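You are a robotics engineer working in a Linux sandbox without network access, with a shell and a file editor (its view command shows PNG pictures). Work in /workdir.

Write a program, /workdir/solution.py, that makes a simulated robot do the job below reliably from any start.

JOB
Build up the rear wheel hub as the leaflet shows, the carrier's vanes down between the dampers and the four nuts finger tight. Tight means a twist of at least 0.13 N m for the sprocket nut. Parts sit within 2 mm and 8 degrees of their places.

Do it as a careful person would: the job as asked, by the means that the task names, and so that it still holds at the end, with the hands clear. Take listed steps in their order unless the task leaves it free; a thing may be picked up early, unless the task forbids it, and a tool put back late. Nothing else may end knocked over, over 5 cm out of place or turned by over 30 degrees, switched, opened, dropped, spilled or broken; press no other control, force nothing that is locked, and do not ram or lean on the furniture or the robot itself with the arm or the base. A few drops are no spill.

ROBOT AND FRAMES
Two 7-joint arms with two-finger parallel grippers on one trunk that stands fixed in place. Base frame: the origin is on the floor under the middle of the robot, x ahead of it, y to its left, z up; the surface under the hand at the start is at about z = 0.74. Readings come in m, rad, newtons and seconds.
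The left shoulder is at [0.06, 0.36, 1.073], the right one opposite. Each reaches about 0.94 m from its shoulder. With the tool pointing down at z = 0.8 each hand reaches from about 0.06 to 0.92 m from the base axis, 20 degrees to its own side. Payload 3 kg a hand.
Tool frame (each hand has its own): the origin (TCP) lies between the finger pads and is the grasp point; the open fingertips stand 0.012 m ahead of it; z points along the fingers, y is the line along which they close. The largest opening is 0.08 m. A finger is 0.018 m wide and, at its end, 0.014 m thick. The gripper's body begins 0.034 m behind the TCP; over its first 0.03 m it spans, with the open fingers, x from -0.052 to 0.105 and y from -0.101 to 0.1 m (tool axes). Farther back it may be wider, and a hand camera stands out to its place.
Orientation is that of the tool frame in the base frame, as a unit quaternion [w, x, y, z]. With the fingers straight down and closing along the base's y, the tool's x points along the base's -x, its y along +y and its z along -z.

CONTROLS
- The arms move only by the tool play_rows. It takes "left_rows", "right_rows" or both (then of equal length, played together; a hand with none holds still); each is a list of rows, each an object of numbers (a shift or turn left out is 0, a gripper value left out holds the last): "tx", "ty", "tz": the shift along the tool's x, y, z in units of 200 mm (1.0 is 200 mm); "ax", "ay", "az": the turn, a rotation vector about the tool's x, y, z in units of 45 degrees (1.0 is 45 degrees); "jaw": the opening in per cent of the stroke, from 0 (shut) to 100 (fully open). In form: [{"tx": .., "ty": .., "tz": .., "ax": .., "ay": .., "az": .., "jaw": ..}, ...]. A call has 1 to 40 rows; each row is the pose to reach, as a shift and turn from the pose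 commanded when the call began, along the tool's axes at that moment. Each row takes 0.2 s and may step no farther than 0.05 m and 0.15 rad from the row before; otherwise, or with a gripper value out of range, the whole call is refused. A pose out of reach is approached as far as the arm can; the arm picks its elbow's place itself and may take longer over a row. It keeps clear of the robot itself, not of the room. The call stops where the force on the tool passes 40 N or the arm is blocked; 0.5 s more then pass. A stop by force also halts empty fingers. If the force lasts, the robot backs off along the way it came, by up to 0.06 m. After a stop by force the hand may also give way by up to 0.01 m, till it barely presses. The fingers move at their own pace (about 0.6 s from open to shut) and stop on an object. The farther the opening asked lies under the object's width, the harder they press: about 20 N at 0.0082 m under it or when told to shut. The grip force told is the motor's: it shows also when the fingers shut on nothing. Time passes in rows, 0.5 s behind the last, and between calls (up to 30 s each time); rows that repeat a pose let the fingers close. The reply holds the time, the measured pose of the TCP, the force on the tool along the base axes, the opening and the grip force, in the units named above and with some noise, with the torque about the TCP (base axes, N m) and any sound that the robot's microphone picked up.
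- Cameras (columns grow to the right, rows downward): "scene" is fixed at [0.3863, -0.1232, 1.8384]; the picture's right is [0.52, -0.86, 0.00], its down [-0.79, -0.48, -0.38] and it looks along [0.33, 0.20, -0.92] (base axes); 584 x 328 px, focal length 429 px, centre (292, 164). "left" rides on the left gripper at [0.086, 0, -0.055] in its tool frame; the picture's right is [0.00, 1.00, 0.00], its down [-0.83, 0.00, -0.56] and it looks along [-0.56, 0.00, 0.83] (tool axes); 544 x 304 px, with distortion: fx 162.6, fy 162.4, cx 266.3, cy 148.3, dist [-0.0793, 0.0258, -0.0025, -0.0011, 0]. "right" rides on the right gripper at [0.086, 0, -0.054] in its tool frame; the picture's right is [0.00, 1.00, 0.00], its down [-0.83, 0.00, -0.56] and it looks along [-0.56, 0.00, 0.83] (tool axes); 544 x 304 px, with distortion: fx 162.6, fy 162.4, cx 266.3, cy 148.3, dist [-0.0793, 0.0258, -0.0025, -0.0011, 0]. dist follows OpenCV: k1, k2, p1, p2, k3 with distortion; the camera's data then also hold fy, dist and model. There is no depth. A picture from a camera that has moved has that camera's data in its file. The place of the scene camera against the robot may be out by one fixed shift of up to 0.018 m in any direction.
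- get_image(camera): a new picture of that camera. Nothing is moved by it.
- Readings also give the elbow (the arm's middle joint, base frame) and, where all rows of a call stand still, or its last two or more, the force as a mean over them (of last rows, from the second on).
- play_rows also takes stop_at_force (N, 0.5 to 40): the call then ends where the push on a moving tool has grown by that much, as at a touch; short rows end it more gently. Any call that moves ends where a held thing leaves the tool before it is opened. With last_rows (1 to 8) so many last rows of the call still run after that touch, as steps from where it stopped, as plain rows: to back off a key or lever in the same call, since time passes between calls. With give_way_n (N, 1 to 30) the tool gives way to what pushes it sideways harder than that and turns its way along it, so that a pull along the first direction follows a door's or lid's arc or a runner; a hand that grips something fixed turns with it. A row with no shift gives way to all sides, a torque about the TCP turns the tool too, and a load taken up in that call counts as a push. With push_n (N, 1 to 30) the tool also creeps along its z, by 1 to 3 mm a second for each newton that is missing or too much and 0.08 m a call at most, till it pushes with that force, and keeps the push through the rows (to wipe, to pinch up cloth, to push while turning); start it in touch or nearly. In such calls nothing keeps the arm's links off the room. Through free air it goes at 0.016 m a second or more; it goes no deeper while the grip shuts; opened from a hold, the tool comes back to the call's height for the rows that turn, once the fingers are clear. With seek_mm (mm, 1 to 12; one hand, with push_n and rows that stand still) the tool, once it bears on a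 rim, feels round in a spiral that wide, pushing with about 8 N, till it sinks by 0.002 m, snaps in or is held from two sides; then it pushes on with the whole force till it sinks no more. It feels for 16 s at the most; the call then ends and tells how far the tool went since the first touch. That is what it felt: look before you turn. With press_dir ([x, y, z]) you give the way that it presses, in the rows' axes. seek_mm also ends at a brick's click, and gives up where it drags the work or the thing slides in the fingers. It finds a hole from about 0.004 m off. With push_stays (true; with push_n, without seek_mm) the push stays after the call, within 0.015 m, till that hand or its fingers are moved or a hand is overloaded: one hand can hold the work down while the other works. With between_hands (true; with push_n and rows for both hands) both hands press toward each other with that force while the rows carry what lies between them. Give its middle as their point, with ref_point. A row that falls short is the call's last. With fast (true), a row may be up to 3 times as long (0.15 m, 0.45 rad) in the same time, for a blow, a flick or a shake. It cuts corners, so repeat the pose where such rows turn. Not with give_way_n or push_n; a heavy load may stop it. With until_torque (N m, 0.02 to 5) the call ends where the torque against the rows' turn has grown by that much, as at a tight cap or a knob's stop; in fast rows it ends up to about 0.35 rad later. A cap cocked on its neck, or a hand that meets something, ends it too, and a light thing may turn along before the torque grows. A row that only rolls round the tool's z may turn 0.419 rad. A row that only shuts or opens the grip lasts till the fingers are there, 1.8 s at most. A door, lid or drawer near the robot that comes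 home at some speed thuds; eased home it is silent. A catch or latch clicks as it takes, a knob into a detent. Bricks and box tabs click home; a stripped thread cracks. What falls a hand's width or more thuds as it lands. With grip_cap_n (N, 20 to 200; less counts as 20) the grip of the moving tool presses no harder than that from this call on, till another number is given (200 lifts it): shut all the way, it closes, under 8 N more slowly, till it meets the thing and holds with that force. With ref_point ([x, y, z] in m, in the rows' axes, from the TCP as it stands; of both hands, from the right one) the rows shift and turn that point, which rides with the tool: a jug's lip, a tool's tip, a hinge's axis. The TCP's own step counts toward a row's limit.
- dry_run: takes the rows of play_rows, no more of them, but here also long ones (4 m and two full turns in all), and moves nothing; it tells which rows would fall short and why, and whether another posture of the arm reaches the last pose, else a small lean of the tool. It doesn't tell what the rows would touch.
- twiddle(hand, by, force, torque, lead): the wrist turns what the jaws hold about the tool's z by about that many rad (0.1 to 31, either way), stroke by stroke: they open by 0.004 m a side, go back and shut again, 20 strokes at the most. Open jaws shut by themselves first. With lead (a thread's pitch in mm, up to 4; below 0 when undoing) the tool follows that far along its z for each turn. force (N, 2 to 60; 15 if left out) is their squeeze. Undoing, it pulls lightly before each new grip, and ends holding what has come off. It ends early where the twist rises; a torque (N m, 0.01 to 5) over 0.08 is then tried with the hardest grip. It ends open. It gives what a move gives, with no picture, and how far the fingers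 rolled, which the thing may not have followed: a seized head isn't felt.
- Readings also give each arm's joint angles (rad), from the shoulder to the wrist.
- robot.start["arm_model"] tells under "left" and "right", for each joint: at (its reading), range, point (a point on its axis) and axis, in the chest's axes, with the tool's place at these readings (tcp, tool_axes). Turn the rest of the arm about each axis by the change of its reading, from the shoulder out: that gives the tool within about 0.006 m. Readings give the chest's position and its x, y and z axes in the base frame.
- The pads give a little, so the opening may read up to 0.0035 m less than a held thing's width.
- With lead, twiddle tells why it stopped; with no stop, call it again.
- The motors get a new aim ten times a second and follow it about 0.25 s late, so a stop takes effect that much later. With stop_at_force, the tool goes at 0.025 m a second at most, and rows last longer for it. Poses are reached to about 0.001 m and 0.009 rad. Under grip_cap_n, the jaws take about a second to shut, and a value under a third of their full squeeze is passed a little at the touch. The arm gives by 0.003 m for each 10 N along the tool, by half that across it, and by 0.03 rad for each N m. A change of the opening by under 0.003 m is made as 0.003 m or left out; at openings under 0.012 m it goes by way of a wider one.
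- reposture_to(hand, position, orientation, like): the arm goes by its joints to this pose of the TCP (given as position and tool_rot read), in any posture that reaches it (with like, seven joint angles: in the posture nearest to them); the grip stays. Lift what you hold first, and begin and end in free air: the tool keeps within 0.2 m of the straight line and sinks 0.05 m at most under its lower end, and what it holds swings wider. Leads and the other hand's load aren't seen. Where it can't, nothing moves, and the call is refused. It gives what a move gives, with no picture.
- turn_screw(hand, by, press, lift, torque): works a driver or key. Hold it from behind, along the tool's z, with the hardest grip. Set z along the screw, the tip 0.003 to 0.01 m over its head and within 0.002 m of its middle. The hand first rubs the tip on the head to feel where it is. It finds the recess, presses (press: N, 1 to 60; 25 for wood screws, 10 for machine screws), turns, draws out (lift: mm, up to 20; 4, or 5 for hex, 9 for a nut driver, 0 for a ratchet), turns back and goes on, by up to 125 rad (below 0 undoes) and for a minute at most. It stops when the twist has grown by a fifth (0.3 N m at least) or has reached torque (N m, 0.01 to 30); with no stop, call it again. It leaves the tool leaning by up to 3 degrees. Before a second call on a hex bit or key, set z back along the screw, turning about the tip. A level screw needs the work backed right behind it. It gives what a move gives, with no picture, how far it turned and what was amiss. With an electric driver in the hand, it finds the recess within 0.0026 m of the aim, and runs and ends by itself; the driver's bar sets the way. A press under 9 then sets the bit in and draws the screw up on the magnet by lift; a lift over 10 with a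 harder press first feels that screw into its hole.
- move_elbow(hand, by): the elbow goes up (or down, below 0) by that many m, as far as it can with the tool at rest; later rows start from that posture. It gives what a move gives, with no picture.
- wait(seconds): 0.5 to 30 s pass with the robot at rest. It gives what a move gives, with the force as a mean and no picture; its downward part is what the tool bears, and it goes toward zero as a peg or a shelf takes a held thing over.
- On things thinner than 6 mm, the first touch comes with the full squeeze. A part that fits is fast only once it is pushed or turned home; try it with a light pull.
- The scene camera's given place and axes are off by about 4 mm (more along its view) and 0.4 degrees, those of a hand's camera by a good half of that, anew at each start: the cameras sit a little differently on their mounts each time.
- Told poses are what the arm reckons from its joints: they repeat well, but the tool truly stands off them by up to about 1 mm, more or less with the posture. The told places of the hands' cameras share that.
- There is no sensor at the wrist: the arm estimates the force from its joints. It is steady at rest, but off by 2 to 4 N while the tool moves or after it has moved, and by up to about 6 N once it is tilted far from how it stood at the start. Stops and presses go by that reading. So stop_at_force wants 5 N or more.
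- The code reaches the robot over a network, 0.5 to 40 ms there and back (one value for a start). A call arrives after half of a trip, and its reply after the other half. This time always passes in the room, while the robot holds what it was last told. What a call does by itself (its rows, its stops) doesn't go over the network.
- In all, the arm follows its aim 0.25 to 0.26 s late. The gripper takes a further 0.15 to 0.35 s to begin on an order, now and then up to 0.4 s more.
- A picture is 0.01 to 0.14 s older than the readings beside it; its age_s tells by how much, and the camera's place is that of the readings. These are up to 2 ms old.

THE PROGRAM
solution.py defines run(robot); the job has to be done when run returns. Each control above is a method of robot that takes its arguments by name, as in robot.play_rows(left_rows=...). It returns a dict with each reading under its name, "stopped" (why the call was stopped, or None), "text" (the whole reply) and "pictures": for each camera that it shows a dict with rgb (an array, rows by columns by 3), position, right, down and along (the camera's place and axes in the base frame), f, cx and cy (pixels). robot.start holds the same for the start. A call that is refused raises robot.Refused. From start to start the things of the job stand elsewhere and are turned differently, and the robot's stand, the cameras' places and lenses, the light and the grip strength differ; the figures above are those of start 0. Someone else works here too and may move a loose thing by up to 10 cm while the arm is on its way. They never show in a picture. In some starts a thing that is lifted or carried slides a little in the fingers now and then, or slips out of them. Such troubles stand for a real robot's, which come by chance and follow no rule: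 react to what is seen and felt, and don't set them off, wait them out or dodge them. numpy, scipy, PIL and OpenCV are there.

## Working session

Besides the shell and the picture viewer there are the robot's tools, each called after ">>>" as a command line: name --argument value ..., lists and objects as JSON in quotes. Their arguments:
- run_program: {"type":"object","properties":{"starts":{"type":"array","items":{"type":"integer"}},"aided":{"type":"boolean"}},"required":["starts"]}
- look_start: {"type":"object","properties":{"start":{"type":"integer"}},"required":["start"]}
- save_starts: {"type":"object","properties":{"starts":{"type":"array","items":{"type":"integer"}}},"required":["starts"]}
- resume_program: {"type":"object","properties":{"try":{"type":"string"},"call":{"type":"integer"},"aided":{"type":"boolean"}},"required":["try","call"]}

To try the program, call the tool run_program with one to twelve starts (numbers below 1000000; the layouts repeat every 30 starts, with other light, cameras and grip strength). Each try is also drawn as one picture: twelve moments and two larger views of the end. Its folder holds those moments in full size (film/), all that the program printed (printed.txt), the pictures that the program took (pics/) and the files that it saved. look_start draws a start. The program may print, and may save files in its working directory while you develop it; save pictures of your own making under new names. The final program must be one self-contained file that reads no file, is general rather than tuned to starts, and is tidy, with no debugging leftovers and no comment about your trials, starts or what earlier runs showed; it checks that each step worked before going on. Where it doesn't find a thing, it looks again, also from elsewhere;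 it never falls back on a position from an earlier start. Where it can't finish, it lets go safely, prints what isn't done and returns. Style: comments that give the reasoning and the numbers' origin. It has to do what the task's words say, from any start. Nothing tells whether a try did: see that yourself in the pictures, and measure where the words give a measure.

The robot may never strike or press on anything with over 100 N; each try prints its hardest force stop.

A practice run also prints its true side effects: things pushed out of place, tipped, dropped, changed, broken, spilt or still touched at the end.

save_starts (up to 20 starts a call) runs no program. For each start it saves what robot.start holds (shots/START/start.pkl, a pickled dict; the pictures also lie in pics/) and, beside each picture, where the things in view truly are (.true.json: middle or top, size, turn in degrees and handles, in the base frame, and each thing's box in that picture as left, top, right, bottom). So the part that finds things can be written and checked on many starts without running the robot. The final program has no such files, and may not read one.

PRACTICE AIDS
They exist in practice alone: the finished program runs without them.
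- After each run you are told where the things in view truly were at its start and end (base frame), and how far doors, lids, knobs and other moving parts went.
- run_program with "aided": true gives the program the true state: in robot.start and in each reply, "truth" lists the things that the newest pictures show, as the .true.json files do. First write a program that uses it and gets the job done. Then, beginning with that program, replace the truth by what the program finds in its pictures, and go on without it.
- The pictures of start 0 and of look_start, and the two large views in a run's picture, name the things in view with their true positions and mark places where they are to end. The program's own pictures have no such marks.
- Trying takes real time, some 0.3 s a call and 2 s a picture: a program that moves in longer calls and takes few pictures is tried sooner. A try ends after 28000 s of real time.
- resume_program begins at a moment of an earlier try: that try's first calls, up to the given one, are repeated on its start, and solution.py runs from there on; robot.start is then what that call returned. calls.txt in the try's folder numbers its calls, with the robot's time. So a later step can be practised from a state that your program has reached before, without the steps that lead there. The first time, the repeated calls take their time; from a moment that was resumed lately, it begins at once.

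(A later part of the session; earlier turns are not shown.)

```bash
cd /workdir; wc -l src/*.py; cat src/60_job.py | sed -n 1,420p
```

```text
   89 src/10_geom.py
  236 src/20_shapes.py
  258 src/30_vision.py
  183 src/40_arm.py
   90 src/50_grasp.py
  707 src/60_job.py
 1563 total


# ---------------------------------------------------------------- the job

# The leaflet's steps, with the seats in the hub's frame. A pocket's middle lies 44 from the axle and a stud 54.1;
# the heights are those of each part's top, added up from the parts under it.
STUDS = [turn(z=90 * k) @ shift(x=54.1) for k in range(4)]
STEPS = [
    (BEARING, [shift(z=7.0)]),
    (DAMPER, [turn(z=side * angle) @ shift(44, 0, 8.9) for angle in (22.5, 67.5, 112.5, 157.5) for side in (1, -1)]),
    (CARRIER, [shift(z=16.5)]),
    (SPROCKET, [shift(z=22.5)]),
    (WASHER, [stud @ shift(z=25.7) for stud in STUDS]),
    (NUT, [stud @ shift(z=36.7) for stud in STUDS]),
    (COLLAR, [shift(z=50.7)]),
]
LOOKOUT = HUB_HEIGHT + 95   # the TCP over the table, where the empty fingers pass 20 over the axle
SPOTS = [(x, y) for x in (650, 800) for y in (-450, -270, -90, 90, 270, 450)]   # from these the whole bench is seen
PITCH = 1.5                 # of the studs' thread
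TIGHT = 0.16                # N m: a quarter more than the job asks of a nut
RESTING = (5, 5, 1, 0.3, 0.3, 5)    # the slack of a fit for a part that stands level at a known height


class Setback(Exception):
    """An attempt went wrong in a way that another one may mend."""


class Stuck(Exception):
    """The job can't go on."""


@dataclass(eq=False)
class Part:
    """A loose part, as it was last seen."""
    shape: Shape
    pose: np.ndarray
    share: float = 1.0      # of its edges that were found
    misses: int = 0         # how often the hand has gone for it
    blocked: tuple = ()     # the hand's yaws at which the fingers met something or got no hold
    laid: bool = False      # whether the hand has put it there


@dataclass(eq=False)
class Plan:
    """How to take a part: the strain of it, the arm, the tool's pose on the part, and the openings before and after."""
    cost: float
    part: Part
    arm: Arm = None
    grasp: np.ndarray = None
    wide: float = None
    width: float = None


class Job:
    def __init__(self, robot):
        self.arms = [Arm(robot, 'left'), Arm(robot, 'right')]
        self.arm = None         # the one at work; the other waits at its side
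        self.hub = None
        self.fitted = [(HUB, np.eye(4))]
        self.loose = []
        self.hints = {}         # for each kind of part, where one was last
        self.decoys = []        # (shape, position) where something else has passed for such a part
        self.vacant = []        # (shape, pose) where parts stood, and one can be put down
        self.stray = None       # a part that has gone astray, with the place where it was lost
        self.load = None        # the part in the hand, with the place it came from
        self.held = None        # ... its pose in the tool's frame
        self.width = None       # ... and the opening with which it was taken

    # ------------------------------------------------------------ moving

    def move(self, *targets, **options):
        stopped = self.arm.go(*targets, **options)
        if stopped:
            raise Setback(stopped)

    def travel(self, target, jaw=None):
        """The empty hand goes straight up, across over everything, and straight down. The jaws change on the way across."""
        height = self.arm.table + LOOKOUT + (self.stray.shape.radius if self.stray else 0)
        if self.arm.aim[2, 3] < height - 5:
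            self.move(at_least(self.arm.aim, height), rest=0)
        over = at_least(target, height)
        self.move(over, over, target, jaw=jaw)

    def headroom(self, tool, opening, posts, margin=10):
        """How far the tool has to rise for the hand and its load to pass over these posts, and over any unseen damper."""
        points = np.pad(carry(tool, hand_outline(opening)), ((0, 0), (0, 1)))
        if self.load:
            points = np.vstack([points, np.r_[self.load.shape.foot(tool @ self.held), self.load.shape.radius]])
        over = np.linalg.norm(points[:, None, :2] - posts[:, :2], axis=-1) < posts[:, 2] + points[:, 3:] + 9
        tops = np.where(over, posts[:, 3], 0).max(1).clip(self.arm.table + DAMPER.depth)
        return (tops + margin - points[:, 2]).max()

    def route(self, start, end, vias):
        """Poses that turn the wrist at the start, and then skim over everything to the end."""
        arm, posts = self.arm, np.array(self.posts(but=self.load))
        corners = [shift(z=end[2, 3] - start[2, 3]) @ start]
        for place in (start[:2, 3], *vias):
            swing = arm.bearing_to(place) - arm.bearing_to(end[:2, 3])
            corners.append(arm.within_reach(upright((*place, end[2, 3]), swing) @ shift(*-end[:3, 3]) @ end, 712))
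        poses = corners[:1] + [pose for leg in zip(corners, corners[1:] + [end]) for pose in arm.path(*leg, 32)]
        # There is one rise and one fall, a step early and a step late, since the arm cuts corners.
        needs = maximum_filter([pose[2, 3] + self.headroom(pose, arm.opening, posts) for pose in poses], 3)
        heights = np.minimum(np.maximum.accumulate(needs), np.maximum.accumulate(needs[::-1])[::-1])
        return [shift(z=height - pose[2, 3]) @ pose for pose, height in zip(poses, heights)]

    def bring(self, target):
        """Carries the load low, round the axle and away from the table's edge, so that a slip does little harm."""
        inward = apart(target, self.hub) < apart(self.arm.aim, self.hub)
        far, near = (self.arm.aim, target) if inward else (target, self.arm.aim)
        x, y, _ = near[:3, 3] - self.hub[:3, 3]
        ring = [point for point in circle(53, 12, self.hub[:2, 3], math.degrees(math.atan2(y, x)))]
        arcs = [[ring[side * k] for k in range(count, 0, -1)] for side in (1, -1) for count in range(1, 6)]
        risk = lambda poses: sum((pose[2, 3] - TABLE) ** 2 * (1 + max(0.0, BENCH[0] + 70 - pose[0, 3]) / 20) for pose in poses)
        poses = min((self.route(far, near, vias) for vias in [[], *arcs]), key=risk)
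        self.move(*poses[::1 if inward else -1], target)

    def park(self):
        self.travel(tool_at((600, 480 * self.arm.sign, 950), 0), STROKE)
        self.arm.parked = True

    def use(self, arm):
        for other in self.arms:
            if other is not arm and not other.parked:
                self.arm = other
                self.park()
        self.arm, arm.parked = arm, False

    def nearer_arm(self, position):
        return self.arms[0] if position[1] > 0 else self.arms[1]

    def lower(self, target, pace=3.0):
        """Goes down till it touches something. Returns how far short of the target it is."""
        for _ in range(2):      # the force reading also jumps by itself; a true touch comes again
            stopped = self.arm.go(target, pace=pace, stop_at_force=7)
            short = self.arm.tool[2, 3] - target[2, 3]
            if not stopped or short < 1.5:
                break
        return short

    def feel(self, position, yaw, opening, clear):
        """The height of what the fingertips meet, coming down from clear over this position."""
        self.move(tool_at(position + (TIP + clear) * UP, yaw), jaw=opening, rest=3)
        self.lower(tool_at(position + (TIP - clear) * UP, yaw), 2)
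        return self.arm.tool[2, 3] - TIP

    # ------------------------------------------------------------ looking

    def look_from(self, place, yaw=0):
        self.use(self.nearer_arm(place))
        self.travel(self.arm.within_reach(tool_at((*place, self.arm.table + LOOKOUT), yaw)), STROKE)
        return self.arm.look()

    def free_seats(self, shape):
        seats = next(seats for kind, seats in STEPS if kind is shape)
        return [seat for seat in seats if not any(kind is shape and apart(seat, pose) < 5 for kind, pose in self.fitted)]

    def known(self, shape):
        return [part for part in self.loose if part.shape is shape]

    def unseen(self, shape):
        """Whether fewer loose parts of this kind are known than there must be."""
        return len(self.known(shape)) < len(self.free_seats(shape))

    def is_decoy(self, shape, position):
        return any(kind is shape and math.dist(position[:2], place[:2]) < 8 for kind, place in self.decoys)

    def survey(self, near, shapes):
        """Notes the loose parts of these kinds that stand level about this place."""
        view = self.look_from((np.clip(near[0] - 20, 620, 790), np.clip(near[1], -500, 500)))
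        bulk = [carry_solid(self.hub, block(circle(HUB.radius, 16), -HUB_HEIGHT, 0))]
        for shape in sorted(shapes, key=lambda shape: -shape.radius):
            # Details of a larger part can pass for a small one. Only the sprocket has room under it.
            taken = [(self.hub, 90)] + [(part.pose, part.shape.radius + 4) for part in self.loose
                                        if shape.radius + 2 < part.shape.radius < SPROCKET.radius]
            allowed = lambda p: (all(math.dist(p[:2], pose[:2, 3]) > room for pose, room in taken)
                                 and not view.hidden(p[None], bulk)[0] and not self.is_decoy(shape, p))
            for pose, share in find(shape, view, self.arm.table + shape.tops[0], len(self.free_seats(shape)) + 1, allowed):
                same = [part for part in self.known(shape) if apart(part.pose, pose) < max(shape.radius, 15)]
                if not same:
                    self.loose.append(Part(shape, pose, share))
                elif share > same[0].share:
                    same[0].pose, same[0].share = pose, share

    def candidates(self, shape):
        """The likeliest loose parts of this kind."""
        if not self.known(shape):
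            self.survey(self.hints[shape], [shape])
        if not self.known(shape):
            self.stray = Part(shape, upright((*self.hints[shape], self.arm.table + shape.depth)))
            raise Setback(f'no {shape.name} is in sight')
        promise = lambda part: part.share - 0.15 * part.misses - math.dist(part.pose[:2, 3], self.hints[shape]) / 1000
        return sorted(self.known(shape), key=promise)[-len(self.free_seats(shape)):]

    def face(self):
        """The uppermost large part of the hub, by which it is located, with all that hides it; and that part's seat."""
        shape, seat = [(shape, seat) for shape, seat in self.fitted if shape.large][-1]
        return replace(shape, solids=[solid for other, pose in self.fitted for solid in other.solids_at(inverse(seat) @ pose)]), seat

    def see_hub(self, view):
        """Corrects the hub's pose by a picture. Tells whether it is about where it was."""
        shape, seat = self.face()
        height = self.arm.table + HUB_HEIGHT
        poses = turned(shape, levelled(self.hub, height) @ seat, 1)
        load = self.load.shape.solids_at(view.tool @ self.held) if self.load else []
        pose = identify(shape, poses, [view], 6, (5, 5, 0.3, 0.3, 0.3, 5), load)
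        if pose is not None:
            self.hub = levelled(pose @ inverse(seat), height)
        return pose is not None

    def find_hub(self):
        shape, seat = self.face()
        last = upright((BENCH[1] - 200, 0, 0)) if self.hub is None else self.hub
        for yaw in (0, 50, -50):
            for place in [last[:2, 3] - (20, 0), *sorted(SPOTS, key=lambda spot: math.dist(spot, last[:2, 3]))]:
                view = self.look_from(place, yaw)
                for pose, _ in find(shape, view, self.arm.table + HUB_HEIGHT + seat[2, 3], 1, lambda p: True, yaw_of(last @ seat)):
                    self.hub = pose @ inverse(seat)
                    return
        raise Stuck('the hub is not to be found')

    def check_hub(self, yaw=None):
        """Looks at the hub with the empty hand from right over it, where errors of the arm are those of the placing."""
        arm = self.arm
        for _ in range(3):
            self.use(arm)
            position = levelled(self.hub, arm.table + LOOKOUT)[:3, 3]
            self.travel(arm.within_reach(tool_at(position, arm.bearing_to(position) if yaw is None else yaw)), STROKE)
            view = arm.look()
            if self.see_hub(view):
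                return view
            self.find_hub()
        raise Stuck('the hub is not seen clearly')

    # ------------------------------------------------------------ setting up

    def calibrate(self, position, turns):
        """Learns the camera's mount from views of the hub with the hand turned by these angles."""
        arm, views = self.arm, []
        for angle in turns:
            self.travel(tool_at(position, arm.bearing_to(position) + arm.sign * angle), STROKE)
            views.append(arm.look())
        hub = fit_mount(arm, views, self.hub)
        if hub is None:
            raise Setback('the hub is not where it was')
        # An eighth of a turn swaps the tall ribs and the low ones, which a single view may confuse.
        fits = [refine(HUB, hub @ turn(z=angle), views, RESTING) for angle in (0, 45)]
        self.hub = levelled(max(fits, key=lambda fit: fit[1])[0])

    def pull_hub(self):
        """The hub stands too far out for an upright hand, so it is drawn nearer by one of its ribs.

        At the goal its foot is still on the table, and the left hand reaches the farthest stud.
        """
        goal = np.array([638.0, np.clip(self.hub[1, 3], -108, 108)])
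        if abs(goal - self.hub[:2, 3]).max() < 14:
            return True
        self.use(self.nearer_arm(self.hub[:3, 3]))
        arm = self.arm
        self.calibrate(levelled(self.hub, arm.table + LOOKOUT)[:3, 3] - 80 * heading(arm.bearing_to(self.hub[:3, 3])), (60, 0, -60))
        # The fingertips go into the pockets on both sides of the rib. The lean keeps the palm off the axle.
        grasp = upright(self.hub[:3, 3], wrapped(yaw_of(self.hub), 90)) @ tool_at((-46, 0, 0), 0, 20)
        self.travel(shift(z=30) @ grasp, 14)
        self.lower(shift(z=-12) @ grasp, 2)
        self.move(shift(z=1) @ arm.aim, free=False)     # leaning on the hub would brake it
        arm.set_jaw(0)
        if not 2 < arm.opening < 10:
            raise Setback('the fingers missed the rib')
        way = np.r_[goal - self.hub[:2, 3], 0]
        lag = 7 * unit(way)     # the arm gives by this much under the pull
        start = arm.aim
        self.move(shift(*lag) @ start, shift(*way + lag) @ start, shift(*way) @ start, pace=2.5, free=False)
        arm.set_jaw(14)
        self.hub = shift(*way) @ self.hub
        self.find_hub()
        return False

    def gauge(self, arm):
        """Calibrates an arm's camera all round the hub, and its heights by touching the hub's rim."""
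        self.use(arm)
        self.calibrate(levelled(self.hub, arm.table + LOOKOUT)[:3, 3], (90, 0, -90, -180))
        yaw = arm.bearing_to(self.hub[:3, 3])
        rim = self.hub[:3, 3] - 62 * heading(yaw)
        self.travel(tool_at(rim + 75 * UP, yaw), 0)
        felt = self.feel(rim, yaw, 0, 15)
        if abs(felt - self.hub[2, 3]) > 12:
            raise Setback('the rim is not where it was seen')
        arm.mount = shift(z=self.hub[2, 3] - felt) @ arm.mount
        arm.table, self.hub = felt - HUB_HEIGHT, levelled(self.hub, felt)
        return True

    def set_up(self):
        self.find_hub()
        start = self.hub[1, 3]
        self.persist('bring the hub within reach', self.pull_hub)
        # The trays stand to either side of where the hub was.
        for arm in self.arms:
            self.persist('gauge the hub', lambda: self.gauge(arm))
            for x in (710, 810):
                self.survey((x, start + 280 * arm.sign), HANDLING)
        for shape in HANDLING:
            self.hints[shape] = 740, start + (280 if shape in (DAMPER, WASHER, NUT) else -280)

    # ------------------------------------------------------------ taking a part

    def standing(self, but=None):
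        """All that is known to stand about, as (shape, pose)."""
        return [(shape, self.hub @ seat) for shape, seat in self.fitted] + [(part.shape, part.pose) for part in self.loose if part is not but]

    def posts(self, but=None):
        return [post for shape, pose in self.standing(but) for post in shape.posts_at(pose)]

    def seating(self, arm, shape, held, seat):
        """The easiest of the ways in which a held part can sit in this seat: its strain, and the part's pose on the hub."""
        handling, axle = HANDLING[shape], self.posts()[:1] if shape is DAMPER else []

        def cost(pose):
            tool = self.hub @ pose @ shift(z=handling.release) @ inverse(held)
            # A nut is turned clockwise by half a turn from there.
            return strain(arm, tool, handling.wide, axle) + (shape is NUT) * abs(arm.roll(tool) - 90) / 10
        return min(((cost(pose), pose) for pose in alike(shape, seat)), key=lambda option: option[0])

    def parking(self, arm, part, held):
        """The easiest way to stand a held part on a free spot: its strain, and the tool's pose there.

        A part that is held on its side is turned up as far as the hand can lean, and then falls on its face.
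        """
        shape, posts, options = part.shape, self.posts(but=part), []
        # A large part needs its own place, and the sprocket's stand suits no other.
        spots = [(kind, pose) for kind, pose in self.vacant if (kind is shape or not shape.large and kind is not SPROCKET)
                 and all(math.dist(pose[:2, 3], post[:2]) > post[2] + 0.7 * shape.radius for post in posts)]
        spots.sort(key=lambda spot: apart(spot[1], part.pose) + 3 * max(0.0, 220 - apart(spot[1], self.hub)))
        level = wrapped(math.degrees(math.atan2(-held[0, 2], -held[2, 2])) - 10, 180) + 10
        for lean in {np.clip(level, *limits) for limits in ((-10, 25), (-20, 35), (-40, 45))}:
            for kind, pose in spots[:2]:
                for yaw in range(0, 360, 15):
                    tool = tool_at((0, 0, 0), yaw_of(pose) + yaw, lean)
                    tool = shift(*kind.foot(pose) - shape.foot(tool @ held)) @ tool
                    askew = min(lean_of(tool @ held), 180 - lean_of(tool @ held))
                    options.append((strain(arm, tool, HANDLING[shape].wide, posts) + askew / 3 + max(0.0, askew - 40), tool))
        return min(options, key=lambda option: option[0], default=(math.inf, None))

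    def plan(self, part, grasps, goal):
        """The easiest way to take the part and put it down, of which goal(arm, held) tells the strain."""
        posts, options = self.posts(but=part), []
        for arm in self.arms:
            for grasp, width, against in grasps:
                tool = part.pose @ grasp
                # A part that gives trouble may lie in a tight place: the fingers then open less, and try other ways round.
                wide = min(width + 8 if part.misses % 3 == 2 else STROKE, HANDLING[part.shape].wide)
                tried = sum(math.exp(-abs(wrapped(tool_yaw(tool) - yaw, 180)) / 15) for yaw in part.blocked)
                cost = strain(arm, tool, wide, posts) + against + 30 * tried + arm.stretch(tool) / 200
                options.append(Plan(cost, part, arm, grasp, wide, width))
        best = Plan(math.inf, part)
        for plan in sorted(options, key=lambda plan: plan.cost)[:120]:
            if plan.cost < best.cost:
                plan.cost += goal(plan.arm, inverse(plan.grasp))[0]
                best = min(best, plan, key=lambda plan: plan.cost)
        return best

    def examine(self, part, views, span, steps):
        """Fits the part to the near pictures, on whatever it may be lying."""
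        shape, eye, fits = part.shape, views[0].pose[:3, 3], []
        for top in shape.tops:
            sight = part.pose[:3, 3] - eye
            pose = upright(eye + sight * (self.arm.table + top - eye[2]) / sight[2], yaw_of(part.pose))
            fits.append(match(shape, turned(shape, pose, steps), views, span, RESTING))
        pose, share = max(fits, key=lambda fit: fit[1])
        if share < shape.sure:
            self.loose.remove(part)
            self.decoys.append((shape, part.pose[:3, 3]))
            self.survey(part.pose[:2, 3], [shape])
            if self.unseen(shape):
                self.stray = part
            raise Setback(f'the {shape.name} is not where it was')
        part.pose = levelled(pose)

    def grip(self, plan, deeper, slack):
        """Lowers the fingers round the part and shuts them. The opening has to be within slack of the plan's."""
        part, arm, tool = plan.part, plan.arm, plan.part.pose @ plan.grasp
        name, blocked = part.shape.name, part.blocked
        part.blocked += (tool_yaw(tool),)
        # A tray's rim, or the table under a flat part, lets the fingertips down less far.
        short = self.lower(shift(z=-deeper) @ tool)
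        if short - deeper > HANDLING[part.shape].spare:
            raise Setback(f'the fingers met something by the {name}')
        if short > 1.5:
            self.move(shift(z=0.5) @ arm.aim, free=False)
        arm.set_jaw(0)
        if not max(plan.width - 1.5 - slack, 1) < arm.opening < plan.width + slack:
            raise Setback(f'the grip on the {name} is {arm.opening:.1f} wide')
        # The fingers centre the part between them; along the pads it stays where it was.
        miss = (inverse(arm.tool) @ tool)[:3, 3]
        part.blocked, self.hints[part.shape] = blocked, part.pose[:2, 3]
        self.load, self.held, self.width = part, shift(miss[0], 0, miss[2]) @ inverse(plan.grasp), arm.opening

    def take(self, plan):
        """Takes a part that stands level. Tells whether it was seen to sit in the fingers as planned."""
        part, arm, grasp = plan.part, plan.arm, plan.grasp
        part.misses += 1
        self.use(arm)
        # From a little beyond, the camera looks down more steeply, so an error in height tells less on the place.
        tool = part.pose @ grasp
        spots = [shift(*beyond * heading(tool_yaw(tool)) + over * UP) @ tool for beyond, over in ((40, 45), (20, 60), (0, 80))]
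        self.travel(next((spot for spot in spots if strain(arm, spot, STROKE, self.posts()) < plan.cost + 3), spots[-1]), STROKE)
        views = [arm.look()]
        self.examine(part, views, 12, 2)
        self.move(shift(z=25) @ part.pose @ grasp, jaw=plan.wide, rest=2)
        views.append(arm.look())
        self.examine(part, views, 3, 0)
        self.grip(plan, 0, 1.5)
        self.loose.remove(part)
        if part.shape is not WASHER:    # a washer would not lie level on its peg again
            self.vacant.append((part.shape, part.pose))
        seen = self.see_load(arm.look(), lifted=False)
        self.move(shift(z=20) @ arm.aim, pace=10, rest=0)
        return seen

    def put_down(self):
        """Stands the load on a free spot, and returns it."""
        part, arm = self.load, self.arm
```

```bash
cd /workdir; cat src/60_job.py | sed -n 420,900p
```

```text
        part, arm = self.load, self.arm
        cost, tool = self.parking(arm, part, self.held)
        if cost == math.inf:
            tool = part.pose @ inverse(self.held)
        self.bring(shift(z=12) @ tool)
        self.lower(shift(z=-4) @ tool)
        self.load, pose = None, levelled(arm.tool @ self.held)
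        arm.set_jaw(arm.opening + 12)
        return Part(part.shape, pose, laid=True)

    def fetch(self, shape, seat):
        """Takes a part so that it can go into the seat."""
        goal = lambda arm, held: self.seating(arm, shape, held, seat)
        # Those next to the hub go first, since it grows into the hand's way.
        rank = lambda plan: plan.cost + 10 * plan.part.misses + min(apart(plan.part.pose, self.hub), 220) / 5
        plan = min((self.plan(part, HANDLING[shape].grasps(), goal) for part in self.candidates(shape)), key=rank)
        if plan.cost == math.inf or plan.part.misses > 3:
            self.loose.remove(plan.part)
            self.stray, plan.part.misses = plan.part, 6
            raise Setback(f'the {shape.name} lies awkwardly')
        if shape.large:     # it will hide most of the hub
            self.use(plan.arm)
            self.check_hub(tool_yaw(self.hub @ goal(plan.arm, inverse(plan.grasp))[1] @ plan.grasp))
        # A washer can hang aslant on its peg, and would then spring out of the fingers at the stud.
        if not self.take(plan) and shape is WASHER and not plan.part.laid:
            raise Setback('the washer is not level in the fingers')

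    # ------------------------------------------------------------ fitting a part

    def check_grip(self):
        if abs(self.arm.opening - self.width) > 3:
            raise Setback(f'the {self.load.shape.name} has slipped')

    def see_load(self, view, lifted=True):
        """Corrects the part's pose in the hand by a picture. Tells whether it was made out there.

        One picture can't tell a shift toward the camera from a drop. So the place along the pads is
        settled before the part is lifted, and what changes after that is taken for a slide downward.
        """
        self.check_grip()
        shape = self.load.shape
        frame = upright((view.tool @ self.held)[:3, 3], tool_yaw(view.tool))
        drops, level, down = (range(-2, 9), 0.05, 3) if lifted else ([0], 0.4, 0.3)
        spin = 2 if shape.large else 0.02       # the pads square a part with flat sides
        poses = [shift(z=-drop) @ inverse(frame) @ view.tool @ self.held for drop in drops]
        pose, share = match(shape, poses, [view.seen_from(frame)], 0, (level, level, down, 0.1, 0.3, spin))
        seen = share > 0.4      # a dark part may show too few of its edges between the dark fingers
        if seen:
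            self.held = inverse(view.tool) @ frame @ pose
        return seen

    def over(self, seat, height, nearer=0.0):
        """The tool's pose that has the part this far over its seat, and so much nearer to the camera's side."""
        tool = self.hub @ seat @ shift(z=height) @ inverse(self.held)
        return shift(*-nearer * heading(tool_yaw(tool))) @ tool

    def sight(self):
        """Looks at the part and at the hub under it."""
        view = self.arm.look()
        self.see_load(view)
        if not self.load.shape.large and not self.see_hub(view):
            raise Setback('the hub is not seen clearly')

    def insert(self, seat):
        """Brings the part down to where it is let go."""
        arm, shape = self.arm, self.load.shape
        handling = HANDLING[shape]
        self.bring(self.over(seat, handling.entry + 8))
        # A picture tells least along its line of sight, so that is where further attempts are spread.
        for attempt, spread in enumerate((0.0, 0.7, -0.7)):
            self.sight()
            # Slowly while it finds its way on, then as fast as a guarded move goes.
            heights = handling.entry + 3, max(handling.entry - 8, handling.release), handling.release
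            start, first, goal = (self.over(seat, height, handling.nearer + spread) for height in heights)
            self.move(start, pace=10)
            arm.home_in(start, 0.4, 3)
            if self.lower(first, 2) > 1.8 and attempt:
                arm.press(12, 1.0, seek_mm=3)
            if arm.tool[2, 3] - first[2, 3] < 1.8:
                # A large part goes in unseen, so it has to be felt landing.
                beyond = (handling.release + 5) * shape.large
                short = self.lower(shift(z=-beyond) @ goal) - beyond if first[2, 3] - goal[2, 3] > 1 else 0.0
                if beyond and short < 2.5 - beyond:
                    raise Setback(f'the hub is not under the {shape.name}')
                if short < 1.8:
                    return
            self.check_grip()
            clear = self.over(seat, handling.entry + 8)
            self.move(at_least(arm.aim, clear[2, 3]), clear, pace=10)
        raise Setback(f'the {shape.name} does not go in')

    def spin(self, angle, sink=0.0, **options):
        """Rolls the hand. Tells whether the twist has stopped it."""
        rows = math.ceil(abs(angle) / 23.5)     # a row may roll by 24 degrees
        poses = [self.arm.aim @ shift(z=sink * k / rows) @ turn(z=angle * k / rows) for k in range(1, rows + 1)]
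        stopped = self.arm.play(poses, **options)
        if stopped and 'torque' not in stopped:
            raise Setback(stopped)
        return bool(stopped)

    def screw(self, seat):
        """Runs the nut down by half turns, till it stays put and the fingers ride over its corners.

        That takes the grip (about 20 N) times the nut's side (9.8 mm): 0.2 N m, and more with friction.
        The twist that the wrist tells is too noisy to go by alone, but one more stroke has to confirm it.
        """
        arm, height, stays_put = self.arm, HANDLING[NUT].release, False
        self.move(self.over(seat, height - 0.8), free=False)
        flats, grasp = arm.opening, tool_at(HANDLING[NUT].grips[0][0], tool_yaw(inverse(self.held)))
        for _ in range(22):     # 13 half turns take it down
            tight = False
            if stays_put:
                tight, stays_put = self.spin(180, until_torque=TIGHT), False
            else:
                # Toward the end the opening is read at two angles 30 degrees apart, one of which is near a corner.
                for angle in (150, 30) if height < 3 else (180,):
                    self.spin(angle, PITCH * angle / 360)
                    stays_put |= arm.opening > flats + 1.2
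            arm.set_jaw(25)
            if tight:
                return
            self.spin(-180)
            arm.correct_aim()
            height = max(height - PITCH / 2, 0.0)
            self.move(self.hub @ seat @ shift(z=height) @ grasp, rest=0)
            arm.set_jaw(0)
        raise Setback('the nut does not get tight')

    def verify(self, shape, seat):
        """Feels for the part's top, which also presses it home. The bearing is out of the fingers' reach and is looked at."""
        handling, yaw = HANDLING[shape], tool_yaw(self.arm.aim)
        if handling.probe:
            opening, level = handling.probe
            top = (self.hub @ seat)[:3, 3] + level * UP
            self.move(tool_at(top + (TIP + 12) * UP, yaw), pace=10, rest=0)
            error = self.feel(top, yaw, opening, 12) - top[2]
            if error > 2:
                self.arm.press(25, 1.0)
                error = self.feel(top, yaw, opening, 12) - top[2]
        else:
            view = self.check_hub()
            poses = [self.hub @ seat @ shift(z=z) for z in range(0, 61, 4)]
            pose = identify(shape, poses, [view], 2, (0.5, 0.5, 5, 1, 1, 1), HUB.solids_at(self.hub))
            error = -math.inf if pose is None else pose[2, 3] - poses[0][2, 3]
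        if abs(error) > 2:
            raise Setback(f'the {shape.name} is not in its seat')
        self.fitted.append((shape, seat))
        self.stray = None

    def fit(self, shape, seat):
        self.fetch(shape, seat)
        seat = self.seating(self.arm, shape, self.held, seat)[1]
        self.insert(seat)
        origin = self.load.pose
        self.load, self.stray = None, Part(shape, self.hub @ seat)      # till it is found to sit there
        if shape is NUT:
            self.screw(seat)
        else:
            self.arm.set_jaw(self.width + 11)
        self.verify(shape, seat)
        if shape is WASHER:     # its empty peg can pass for one
            self.decoys.append((shape, origin[:3, 3]))

    # ------------------------------------------------------------ mishaps

    def look_around(self, shape, place):
        """Pictures of this place from four sides, from as near as a stray part of this kind lets the hand come."""
        self.use(self.nearer_arm(place))
        arm, posts, views = self.arm, np.array(self.posts()), []
        for angle in (90, 0, -90, -180):
            tool = arm.within_reach(tool_at((*place[:2], TABLE), arm.bearing_to(place) + arm.sign * angle))
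            self.travel(arm.within_reach(shift(z=self.headroom(tool, STROKE, posts, 15 + 1.2 * shape.radius)) @ tool), STROKE)
            views.append(arm.look())
        return views

    def locate(self, shape, place):
        """The pose of a stray part of this kind within 100 of this place, or None."""
        near = [(kind, pose) for kind, pose in self.standing() if math.dist(pose[:2, 3], place[:2]) < 170 + kind.radius]
        others = [solid for kind, pose in near for solid in kind.solids_at(pose)]
        bulk = [carry_solid(self.hub, block(circle(HUB.radius - 8, 12), -23, 0))]
        heights = self.arm.table + shape.depth / 2, self.arm.table + (145 if any(kind is HUB for kind, _ in near) else 45)
        views = self.look_around(shape, place)
        middles = [middle for middle in leads(shape, views, place, heights, bulk)
                   if all(kind.large or math.dist(middle, kind.middle(pose)) > 0.7 * kind.radius for kind, pose in near)]
        merit = lambda pose, share: share - 0.1 * self.is_decoy(shape, pose[:3, 3]) * (not self.stray.misses)
        fits = sorted((match_tumbled(shape, middle, views, others) for middle in middles[:6]), key=lambda fit: -merit(*fit))
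        # Pictures from right over a find show it more clearly.
        for pose, share in fits[:2]:
            if share > 0.3:
                pose, share = match_tumbled(shape, shape.middle(pose), self.look_around(shape, shape.middle(pose)), others)
                if merit(pose, share) > shape.sure - 0.1:
                    return pose
        return None

    def retrieve(self):
        """Finds the stray part, first where it was lost and then all over the bench, and makes it ready to be taken."""
        part, shape = self.stray, self.stray.shape
        lost = shape.middle(part.pose)[:2]
        for place in [lost, *sorted(SPOTS, key=lambda spot: math.dist(spot, lost))]:
            pose = self.locate(shape, place)
            if pose is not None:
                break
            if not self.unseen(shape):
                self.stray = None
                return
        else:
            raise Stuck(f'the {shape.name} is not to be found')
        part.pose, level = pose, lean_of(pose) < 8
        for seat in self.free_seats(shape):     # it may have fallen right into one
            if level and shape is not NUT and math.dist(pose[:3, 3], (self.hub @ seat)[:3, 3]) < 3:
                seat = min(alike(shape, seat), key=lambda seat: abs(wrapped(yaw_of(self.hub @ seat) - yaw_of(pose))))
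                self.travel(tool_at(pose[:3, 3] + 60 * UP, self.arm.bearing_to(pose[:2, 3])))
                return self.verify(shape, seat)
        if level and part.misses < 4 and any(abs(pose[2, 3] - self.arm.table - top) < 2.5 for top in shape.tops):
            self.loose.append(replace(part, pose=levelled(pose)))
            self.stray = None
            return
        plan = self.plan(part, HANDLING[shape].rough_grasps(shape, pose), lambda arm, held: self.parking(arm, part, held))
        if plan.cost == math.inf:
            raise Stuck(f'the {shape.name} lies where the hand cannot take it')
        part.misses += 1
        self.use(plan.arm)
        self.travel(shift(z=30) @ pose @ plan.grasp, plan.wide)
        self.grip(plan, 6, 5)
        self.stray = None
        self.stray = self.put_down()

    def let_go(self):
        """Puts down what the hand holds, and draws the hand up."""
        arm = self.arm
        try:
            if self.load and arm.opening > self.width - 3:
                self.loose.append(self.put_down())
        finally:
            if self.load:
                self.load, self.stray = None, Part(self.load.shape, arm.tool @ self.held)
            arm.set_jaw(arm.opening + 10)
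            arm.go(at_least(arm.aim, arm.table + LOOKOUT))

    def persist(self, what, attempt, tries=40):
        """Repeats the attempt till it tells that all is done. After a setback things are put in order first."""
        upset = False
        for _ in range(tries):
            try:
                if upset:
                    self.let_go()
                    if self.stray:
                        self.retrieve()
                    upset = bool(self.stray)
                    if not upset:
                        self.check_hub()
                elif attempt():
                    return
            except Setback as why:
                print(f'Trying again to {what}: {why}')
                upset = True
        raise Stuck(f'could not {what}')

    def fit_next(self, shape):
        """Fills one seat. Tells whether all of this kind are filled."""
        for seat in self.free_seats(shape)[:1]:
            self.fit(shape, seat)
        return not self.free_seats(shape)

    def build(self):
        self.set_up()
        for shape, _ in STEPS:
            self.persist(f'fit a {shape.name}', lambda: self.fit_next(shape))

    def finish(self):
        if self.load:
            self.let_go()
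        self.use(self.arm)
        self.park()


def run(robot):
    job = Job(robot)
    try:
        job.build()
    except (Stuck, Setback, robot.Refused) as why:
        print('Stopped:', why)
    try:
        job.finish()
    except (Setback, robot.Refused) as why:
        print('The hands could not be cleared:', why)
    undone = [f'{len(job.free_seats(shape))} x {shape.name}' for shape, _ in STEPS if job.free_seats(shape)]
    print('Not fitted: ' + ', '.join(undone) if undone else 'The hub is built up and the nuts are tight.')
```

```bash
cd /workdir; cat src/10_geom.py src/20_shapes.py
```

```text
import copy
import math
from dataclasses import dataclass, replace

import cv2
import numpy as np
from scipy.ndimage import maximum_filter
from scipy.spatial.transform import Rotation

# All lengths are in mm and all angles in degrees; poses are 4 x 4 matrices.

UP = np.array([0.0, 0.0, 1.0])


# ---------------------------------------------------------------- poses

def shift(x=0.0, y=0.0, z=0.0):
    pose = np.eye(4)
    pose[:3, 3] = x, y, z
    return pose


def turn(x=0.0, y=0.0, z=0.0):
    """The pose that turns by this rotation vector."""
    pose = np.eye(4)
    pose[:3, :3] = Rotation.from_rotvec([x, y, z], degrees=True).as_matrix()
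    return pose


def upright(position, yaw=0.0):
    return shift(*position) @ turn(z=yaw)


def inverse(pose):
    return np.linalg.inv(pose)


def carry(pose, points):
    return np.asarray(points, float) @ pose[:3, :3].T + pose[:3, 3]


def rotation_vector(pose):
    return Rotation.from_matrix(pose[:3, :3]).as_rotvec(degrees=True)


def yaw_of(pose):
    return math.degrees(math.atan2(pose[1, 0] - pose[0, 1], pose[0, 0] + pose[1, 1]))


def lean_of(pose):
    return math.degrees(math.acos(np.clip(pose[2, 2], -1, 1)))


def levelled(pose, height=None):
    """The pose without its lean, and at this height if one is given."""
    return upright((*pose[:2, 3], pose[2, 3] if height is None else height), yaw_of(pose))


def at_least(pose, height):
    return shift(z=max(0.0, height - pose[2, 3])) @ pose


def nudged(pose, step):
    """The pose shifted by step[:3] and turned about its own origin by step[3:]."""
    out = turn(*step[3:]) @ pose
    out[:3, 3] = pose[:3, 3] + step[:3]
    return out


def difference(pose, other):
    """The step that nudges the other pose onto this one."""
    return np.r_[pose[:3, 3] - other[:3, 3], rotation_vector(pose @ inverse(other))]


def wrapped(angle, period=360.0):
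    return (angle + period / 2) % period - period / 2


def heading(angle):
    return np.array([math.cos(math.radians(angle)), math.sin(math.radians(angle)), 0.0])


def apart(a, b):
    """Level distance between two poses."""
    return float(np.linalg.norm(a[:2, 3] - b[:2, 3]))


def unit(v):
    return v / (np.linalg.norm(v, axis=-1, keepdims=True) + 1e-12)


# ---------------------------------------------------------------- shapes
# An edge is sampled as rows of (point, direction, normal of the face on its left, normal of
# the face on its right); it is looked for where just one of the two faces is turned to the
# camera. A solid is a convex body, as rows (normal, offset); it hides what lies behind it.

def edge(a, b, left=UP, right=-UP, step=2.0, trim=0.12):
    a, b = np.array(a, float), np.array(b, float)
    count = max(1, round(np.linalg.norm(b - a) / step))
    along = trim + (1 - 2 * trim) * (np.arange(count) + 0.5) / count
    rest = np.tile(np.r_[unit(b - a), left, right], (count, 1))
    return np.hstack([a + along[:, None] * (b - a), rest])


def circle(radius, count=32, centre=(0, 0), start=0.0):
    return np.array([radius * heading(start + 360 * i / count)[:2] + centre for i in range(count)])


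def spun(polygon, angle):
    return np.array(polygon, float) @ turn(z=angle)[:2, :2].T


def line(polygon, z, step=2.0):
    """A closed line on a face that looks up, seen from every side."""
    corners = [np.r_[p, z] for p in polygon]
    return np.vstack([edge(a, b, step=step) for a, b in zip(corners, corners[1:] + corners[:1])])


def ring(radius, z, centre=(0, 0), sense=1):
    """A circle; with sense 1 the part lies inside it, with -1 outside."""
    count = int(np.clip(radius * 3, 20, 150))
    inscribed = radius / math.cos(math.pi / count)
    return line(circle(inscribed, count, centre)[::sense], z, step=99)


def body(*levels, step=2.0):
    """Outline edges and solid of a body through (polygon, z) levels, from the bottom up."""
    corners = np.array([[np.r_[p, z] for p in polygon] for polygon, z in levels])
    ahead = np.roll(corners, -1, axis=1)
    walls = unit(np.cross((ahead - corners)[:-1], corners[1:] - corners[:-1]))
    count = corners.shape[1]
    faces = np.concatenate([[np.tile(-UP, (count, 1))], walls, [np.tile(UP, (count, 1))]])
    edges = []
    for k in range(len(levels)):
        for i in range(count):
            edges.append(edge(corners[k, i], ahead[k, i], faces[k + 1, i], faces[k, i], step))
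            if k:
                edges.append(edge(corners[k - 1, i], corners[k, i], faces[k, i - 1], faces[k, i], step))
    offsets = (walls * corners[:-1]).sum(-1, keepdims=True)
    solid = np.vstack([np.concatenate([walls, offsets], -1).reshape(-1, 4),
                       np.r_[UP, levels[-1][1]], np.r_[-UP, -levels[0][1]]])
    return np.vstack(edges), solid


def block(polygon, bottom, top):
    return body((polygon, bottom), (polygon, top), step=99)[1]


def box(x0, x1, y0, y1):
    return [(x0, y0), (x1, y0), (x1, y1), (x0, y1)]


def carry_edges(pose, edges):
    out = (edges.reshape(-1, 4, 3) @ pose[:3, :3].T).reshape(-1, 12)
    out[:, :3] += pose[:3, 3]
    return out


def carry_solid(pose, solid):
    normals = solid[:, :3] @ pose[:3, :3].T
    return np.column_stack([normals, solid[:, 3] + normals @ pose[:3, 3]])


def fourfold(edges):
    return np.vstack([carry_edges(turn(z=90 * k), np.vstack(edges)) for k in range(4)])


@dataclass(eq=False)
class Mark:
    """What gives a part away from afar: circles of these radii (negative: the part lies outside
    the circle), blurred by so much, at this level under its top, and in this tone."""
    sure: float             # the share of its edges that has to be found there; most look-alikes stay under it
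    radii: tuple
    blur: float
    level: float = 0.0
    tone: tuple = None


@dataclass(eq=False)
class Shape:
    """What a part looks like. Its origin lies on its axis, in its top face."""
    name: str
    edges: np.ndarray
    solids: list
    radius: float
    tops: tuple             # its top over the table: as it is laid out, or lying on a tray or on the table
    mark: Mark
    sure: float             # the share of its edges that has to be found from near by
    tone: tuple = None      # the mix of colours in which it outshines all around it; None for bare metal
    period: float = 0       # the turn after which it looks the same; 0 if it is round
    hue: object = None      # a test of the colours of its middle, of its top and of what lies around it
    posts: tuple = None     # upright cylinders (x, y, radius, top) that enclose it, where one of its radius won't do

    @property
    def large(self):
        """Whether it covers the hub's face."""
        return self.radius > 60

    @property
    def depth(self):
        return self.tops[-1]

    def middle(self, pose):
        return carry(pose, (0, 0, -self.depth / 2))

    def foot(self, pose):
        """The point under its middle, as low as the part reaches."""
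        lean = math.radians(lean_of(pose))
        return self.middle(pose) - UP * (self.depth / 2 * abs(math.cos(lean)) + self.radius * math.sin(lean))

    def overlaps(self, pose, solids):
        """Whether much of it would lie inside these solids."""
        middle = self.middle(pose)
        core = middle + 0.75 * (carry(pose, self.edges[::3, :3]) - middle)
        return sum((core @ solid[:, :3].T < solid[:, 3] - 1).all(1).mean() for solid in solids) > 0.1

    def solids_at(self, pose):
        return [carry_solid(pose, solid) for solid in self.solids]

    def posts_at(self, pose):
        return [np.insert(carry(pose, (x, y, top)), 2, radius) for x, y, radius, top in self.posts or [(0, 0, self.radius, 0)]]


DARK, GOLD, RED, BLUE = (-0.33, -0.34, -0.33), (0.6, 0.3, -0.9), (0.8, -0.8, 0), (-0.7, 0, 0.7)

# The measures below were taken from hand-camera pictures of the parts from many sides.
HUB_HEIGHT = 67.0   # its top face over the table
AXLE_TOP = 61.0     # over the hub's top face


def hub_shape(inner=29.7, outer=58.4, rib=2.3, rim=66.5, flange=74.6, ledge=15.0, low=9.0, floor=14.6, bore=17.5, seat=6.9):
    """Eight pockets between two octagons, parted by four tall ribs (along x and y) and four low ones.

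    The square foot lies along the tall ribs, and tells them from the low ones at a glance.
    """
    cos, sin = math.cos(math.pi / 8), math.sin(math.pi / 8)
    quarter = []
    for side in (1, -1):
        for z in (0, -floor):
            ends = [((wall - rib * sin) / cos, side * rib, z) for wall in (inner, outer)]
            quarter.append(edge(*ends))
            for wall, end in zip((inner, outer), ends):
                quarter.append(edge(end, wall / cos * heading(45 * side) + z * UP))
        for z in (-low, -floor):
            quarter.append(carry_edges(turn(z=45), edge((34, side * rib, z), (58, side * rib, z))))
    foot, plate = body((box(-80, 80, -80, 80), -HUB_HEIGHT), (box(-80, 80, -80, 80), 10 - HUB_HEIGHT), step=2.5)
    edges = [fourfold(quarter), ring(bore, 0), ring(bore, -seat), ring(rim, 0), ring(flange, -ledge), foot]
    solids = [block(circle(flange), -23, -max(ledge, floor)), block(circle(9, 12), -15, AXLE_TOP), plate]
    for k in range(8):
        outside = [r * heading(a)[:2] for r, a in ((outer / cos, 0), (rim, 0), (rim, 22.5), (rim, 45), (outer / cos, 45))]
        inside = [r * heading(a)[:2] for r, a in ((bore, 0), (inner / cos, 0), (inner / cos, 45), (bore, 45))]
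        solids += [block(spun(outside, 45 * k), -15, 0), block(spun(inside, 45 * k), -15, 0),
                   block(spun(box(30, 64, -rib, rib), 45 * k), -15, -low * (k % 2))]
    return Shape('hub', np.vstack(edges), solids, flange, (HUB_HEIGHT,), Mark(0.42, (rim, bore), 1.5), 0.42, period=90,
                 posts=((0, 0, 8, AXLE_TOP), (0, 0, rim, 0), (0, 0, flange, -ledge)))


def damper_shape(length=27.6, narrow=16.0, wide=39.1, wall=22.4, bevel=2.3, inset=1.7):
    """A wedge with its wide side toward +x, chamfered at the top and a little at the foot."""
    def wedge(less):
        x, near, far = length / 2 - less, narrow / 2 - 0.67 * less, wide / 2 - 1.5 * less
        return [(-x, -near), (x, -far), (x, far), (-x, near)]
    edges, solid = body((wedge(0), -wall), (wedge(0), -bevel), (wedge(inset), 0))
    return Shape('damper', edges, [solid], 22.0, (28, 24), Mark(0.75, (21,), 5, 12, DARK), 0.6, DARK, 360,
                 lambda middle, top, around: middle.sum() < 0.5 * around.sum())


def nut_shape(flats=16.9, height=10.9, bore=5.05):
    """17 mm across the flats, which face +y and -y."""
    hexagon = circle(flats / 2 / math.cos(math.pi / 6), 6)
    edges, solid = body((hexagon, -height), (hexagon, 0))
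    return Shape('nut', np.vstack([edges, ring(bore, 0)]), [solid], 9.8, (15, 11), Mark(0.6, (10,), 2, 5, DARK), 0.6,
                 period=60, hue=lambda middle, top, around: middle.sum() < 0.35 * around.sum())


def washer_shape(radius=10.7, bore=5.45):
    return Shape('washer', np.vstack([ring(radius, 0), ring(bore, 0)]), [block(circle(11), -2.5, 0)], 11.0, (15, 6.5, 2.5),
                 Mark(0.42, (radius, bore), 0.8), 0.55, hue=lambda middle, top, around: 0.45 < middle.sum() / around.sum() < 1.3)


def bearing_shape(outer=14.8, inner=9.95):
    """The races mirror what is around them; only the red seal has dependable edges."""
    edges = np.vstack([ring(outer, 0), ring(inner, 0, sense=-1)])
    return Shape('bearing', edges, [block(circle(17.5), -14, 0)], 17.5, (18, 14), Mark(0.55, (outer, -inner), 1, 0, RED), 0.55, RED)


def collar_shape(radius=12.7, height=14.0, bore=7.6, bevel=0.8):
    wall, end = circle(radius), circle(radius - bevel)
    edges, solid = body((end, -height), (wall, bevel - height), (wall, -bevel), (end, 0), step=2.6)
    return Shape('collar', np.vstack([edges, ring(bore, 0, sense=-1)]), [solid], 13.0, (18, 14), Mark(0.6, (radius,), 2, 5, BLUE), 0.45,
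                 hue=lambda middle, top, around: top[2] > 1.5 * top[0] + 10)


def carrier_shape(disc=66.1, boss=20.0, rise=19.1, bore=7.9, stud=4.8, reach=54.15, tall=20.7):
    """Its origin lies in the top of the disc; the studs stand along x and y, the vanes between."""
    edges = [ring(disc, 0), ring(boss, 0), ring(boss, rise), ring(bore, rise)]
    solids = [block(circle(disc, 60), -8, 0)]
    posts = [(boss, rise, (0, 0))] + [(stud, tall, reach * heading(90 * k)[:2]) for k in range(4)]
    for radius, height, centre in posts:
        outline, solid = body((circle(radius, 24, centre), 0), (circle(radius, 24, centre), height))
        edges.append(outline[abs(outline[:, 5]) > 0.5])
        solids.append(solid)
    edges += [ring(stud, tall, centre) for _, _, centre in posts[1:]]
    return Shape('carrier', np.vstack(edges), solids, 67.0, (28, 24), Mark(0.5, (disc,), 1.5), 0.45, period=90,
                 posts=((0, 0, disc, 0), *((*centre, radius, height) for radius, height, centre in posts)))


def sprocket_shape(spoke=13.65, inner=31.1, outer=65.7, hole=5.05, reach=54.1, bore=20.4):
    """Four spokes along x and y, each with a stud hole, and four windows between them.

    The walls of these openings are gold too, so only those rims count that hide their wall.
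    """
    def rim(corners):
        corners = [np.r_[p, 0] for p in corners]
        return np.vstack([edge(a, b, UP, np.cross(unit(b - a), UP)) for a, b in zip(corners, corners[1:] + corners[:1])])
    near, far = (math.degrees(math.asin(spoke / r)) for r in (inner, outer))
    window = [inner * heading(a)[:2] for a in np.linspace(near, 90 - near, 7)]
    window += [outer * heading(a)[:2] for a in np.linspace(90 - far, far, 30)]
    edges = [fourfold([rim(window), rim(circle(hole, 20, (reach, 0))[::-1])]), rim(circle(bore, 60)[::-1])]
    solids = [block(outline, -6, 0) for outline in (circle(inner), box(-70, 70, -spoke, spoke), box(-spoke, spoke, -70, 70))]
    return Shape('sprocket', np.vstack(edges), solids, 84.5, (30, 10, 6), Mark(0.5, (-bore, 80), 2.5, 0, GOLD), 0.4, GOLD, 90)


HUB, DAMPER, NUT, WASHER = hub_shape(), damper_shape(), nut_shape(), washer_shape()
BEARING, COLLAR, CARRIER, SPROCKET = bearing_shape(), collar_shape(), carrier_shape(), sprocket_shape()
```

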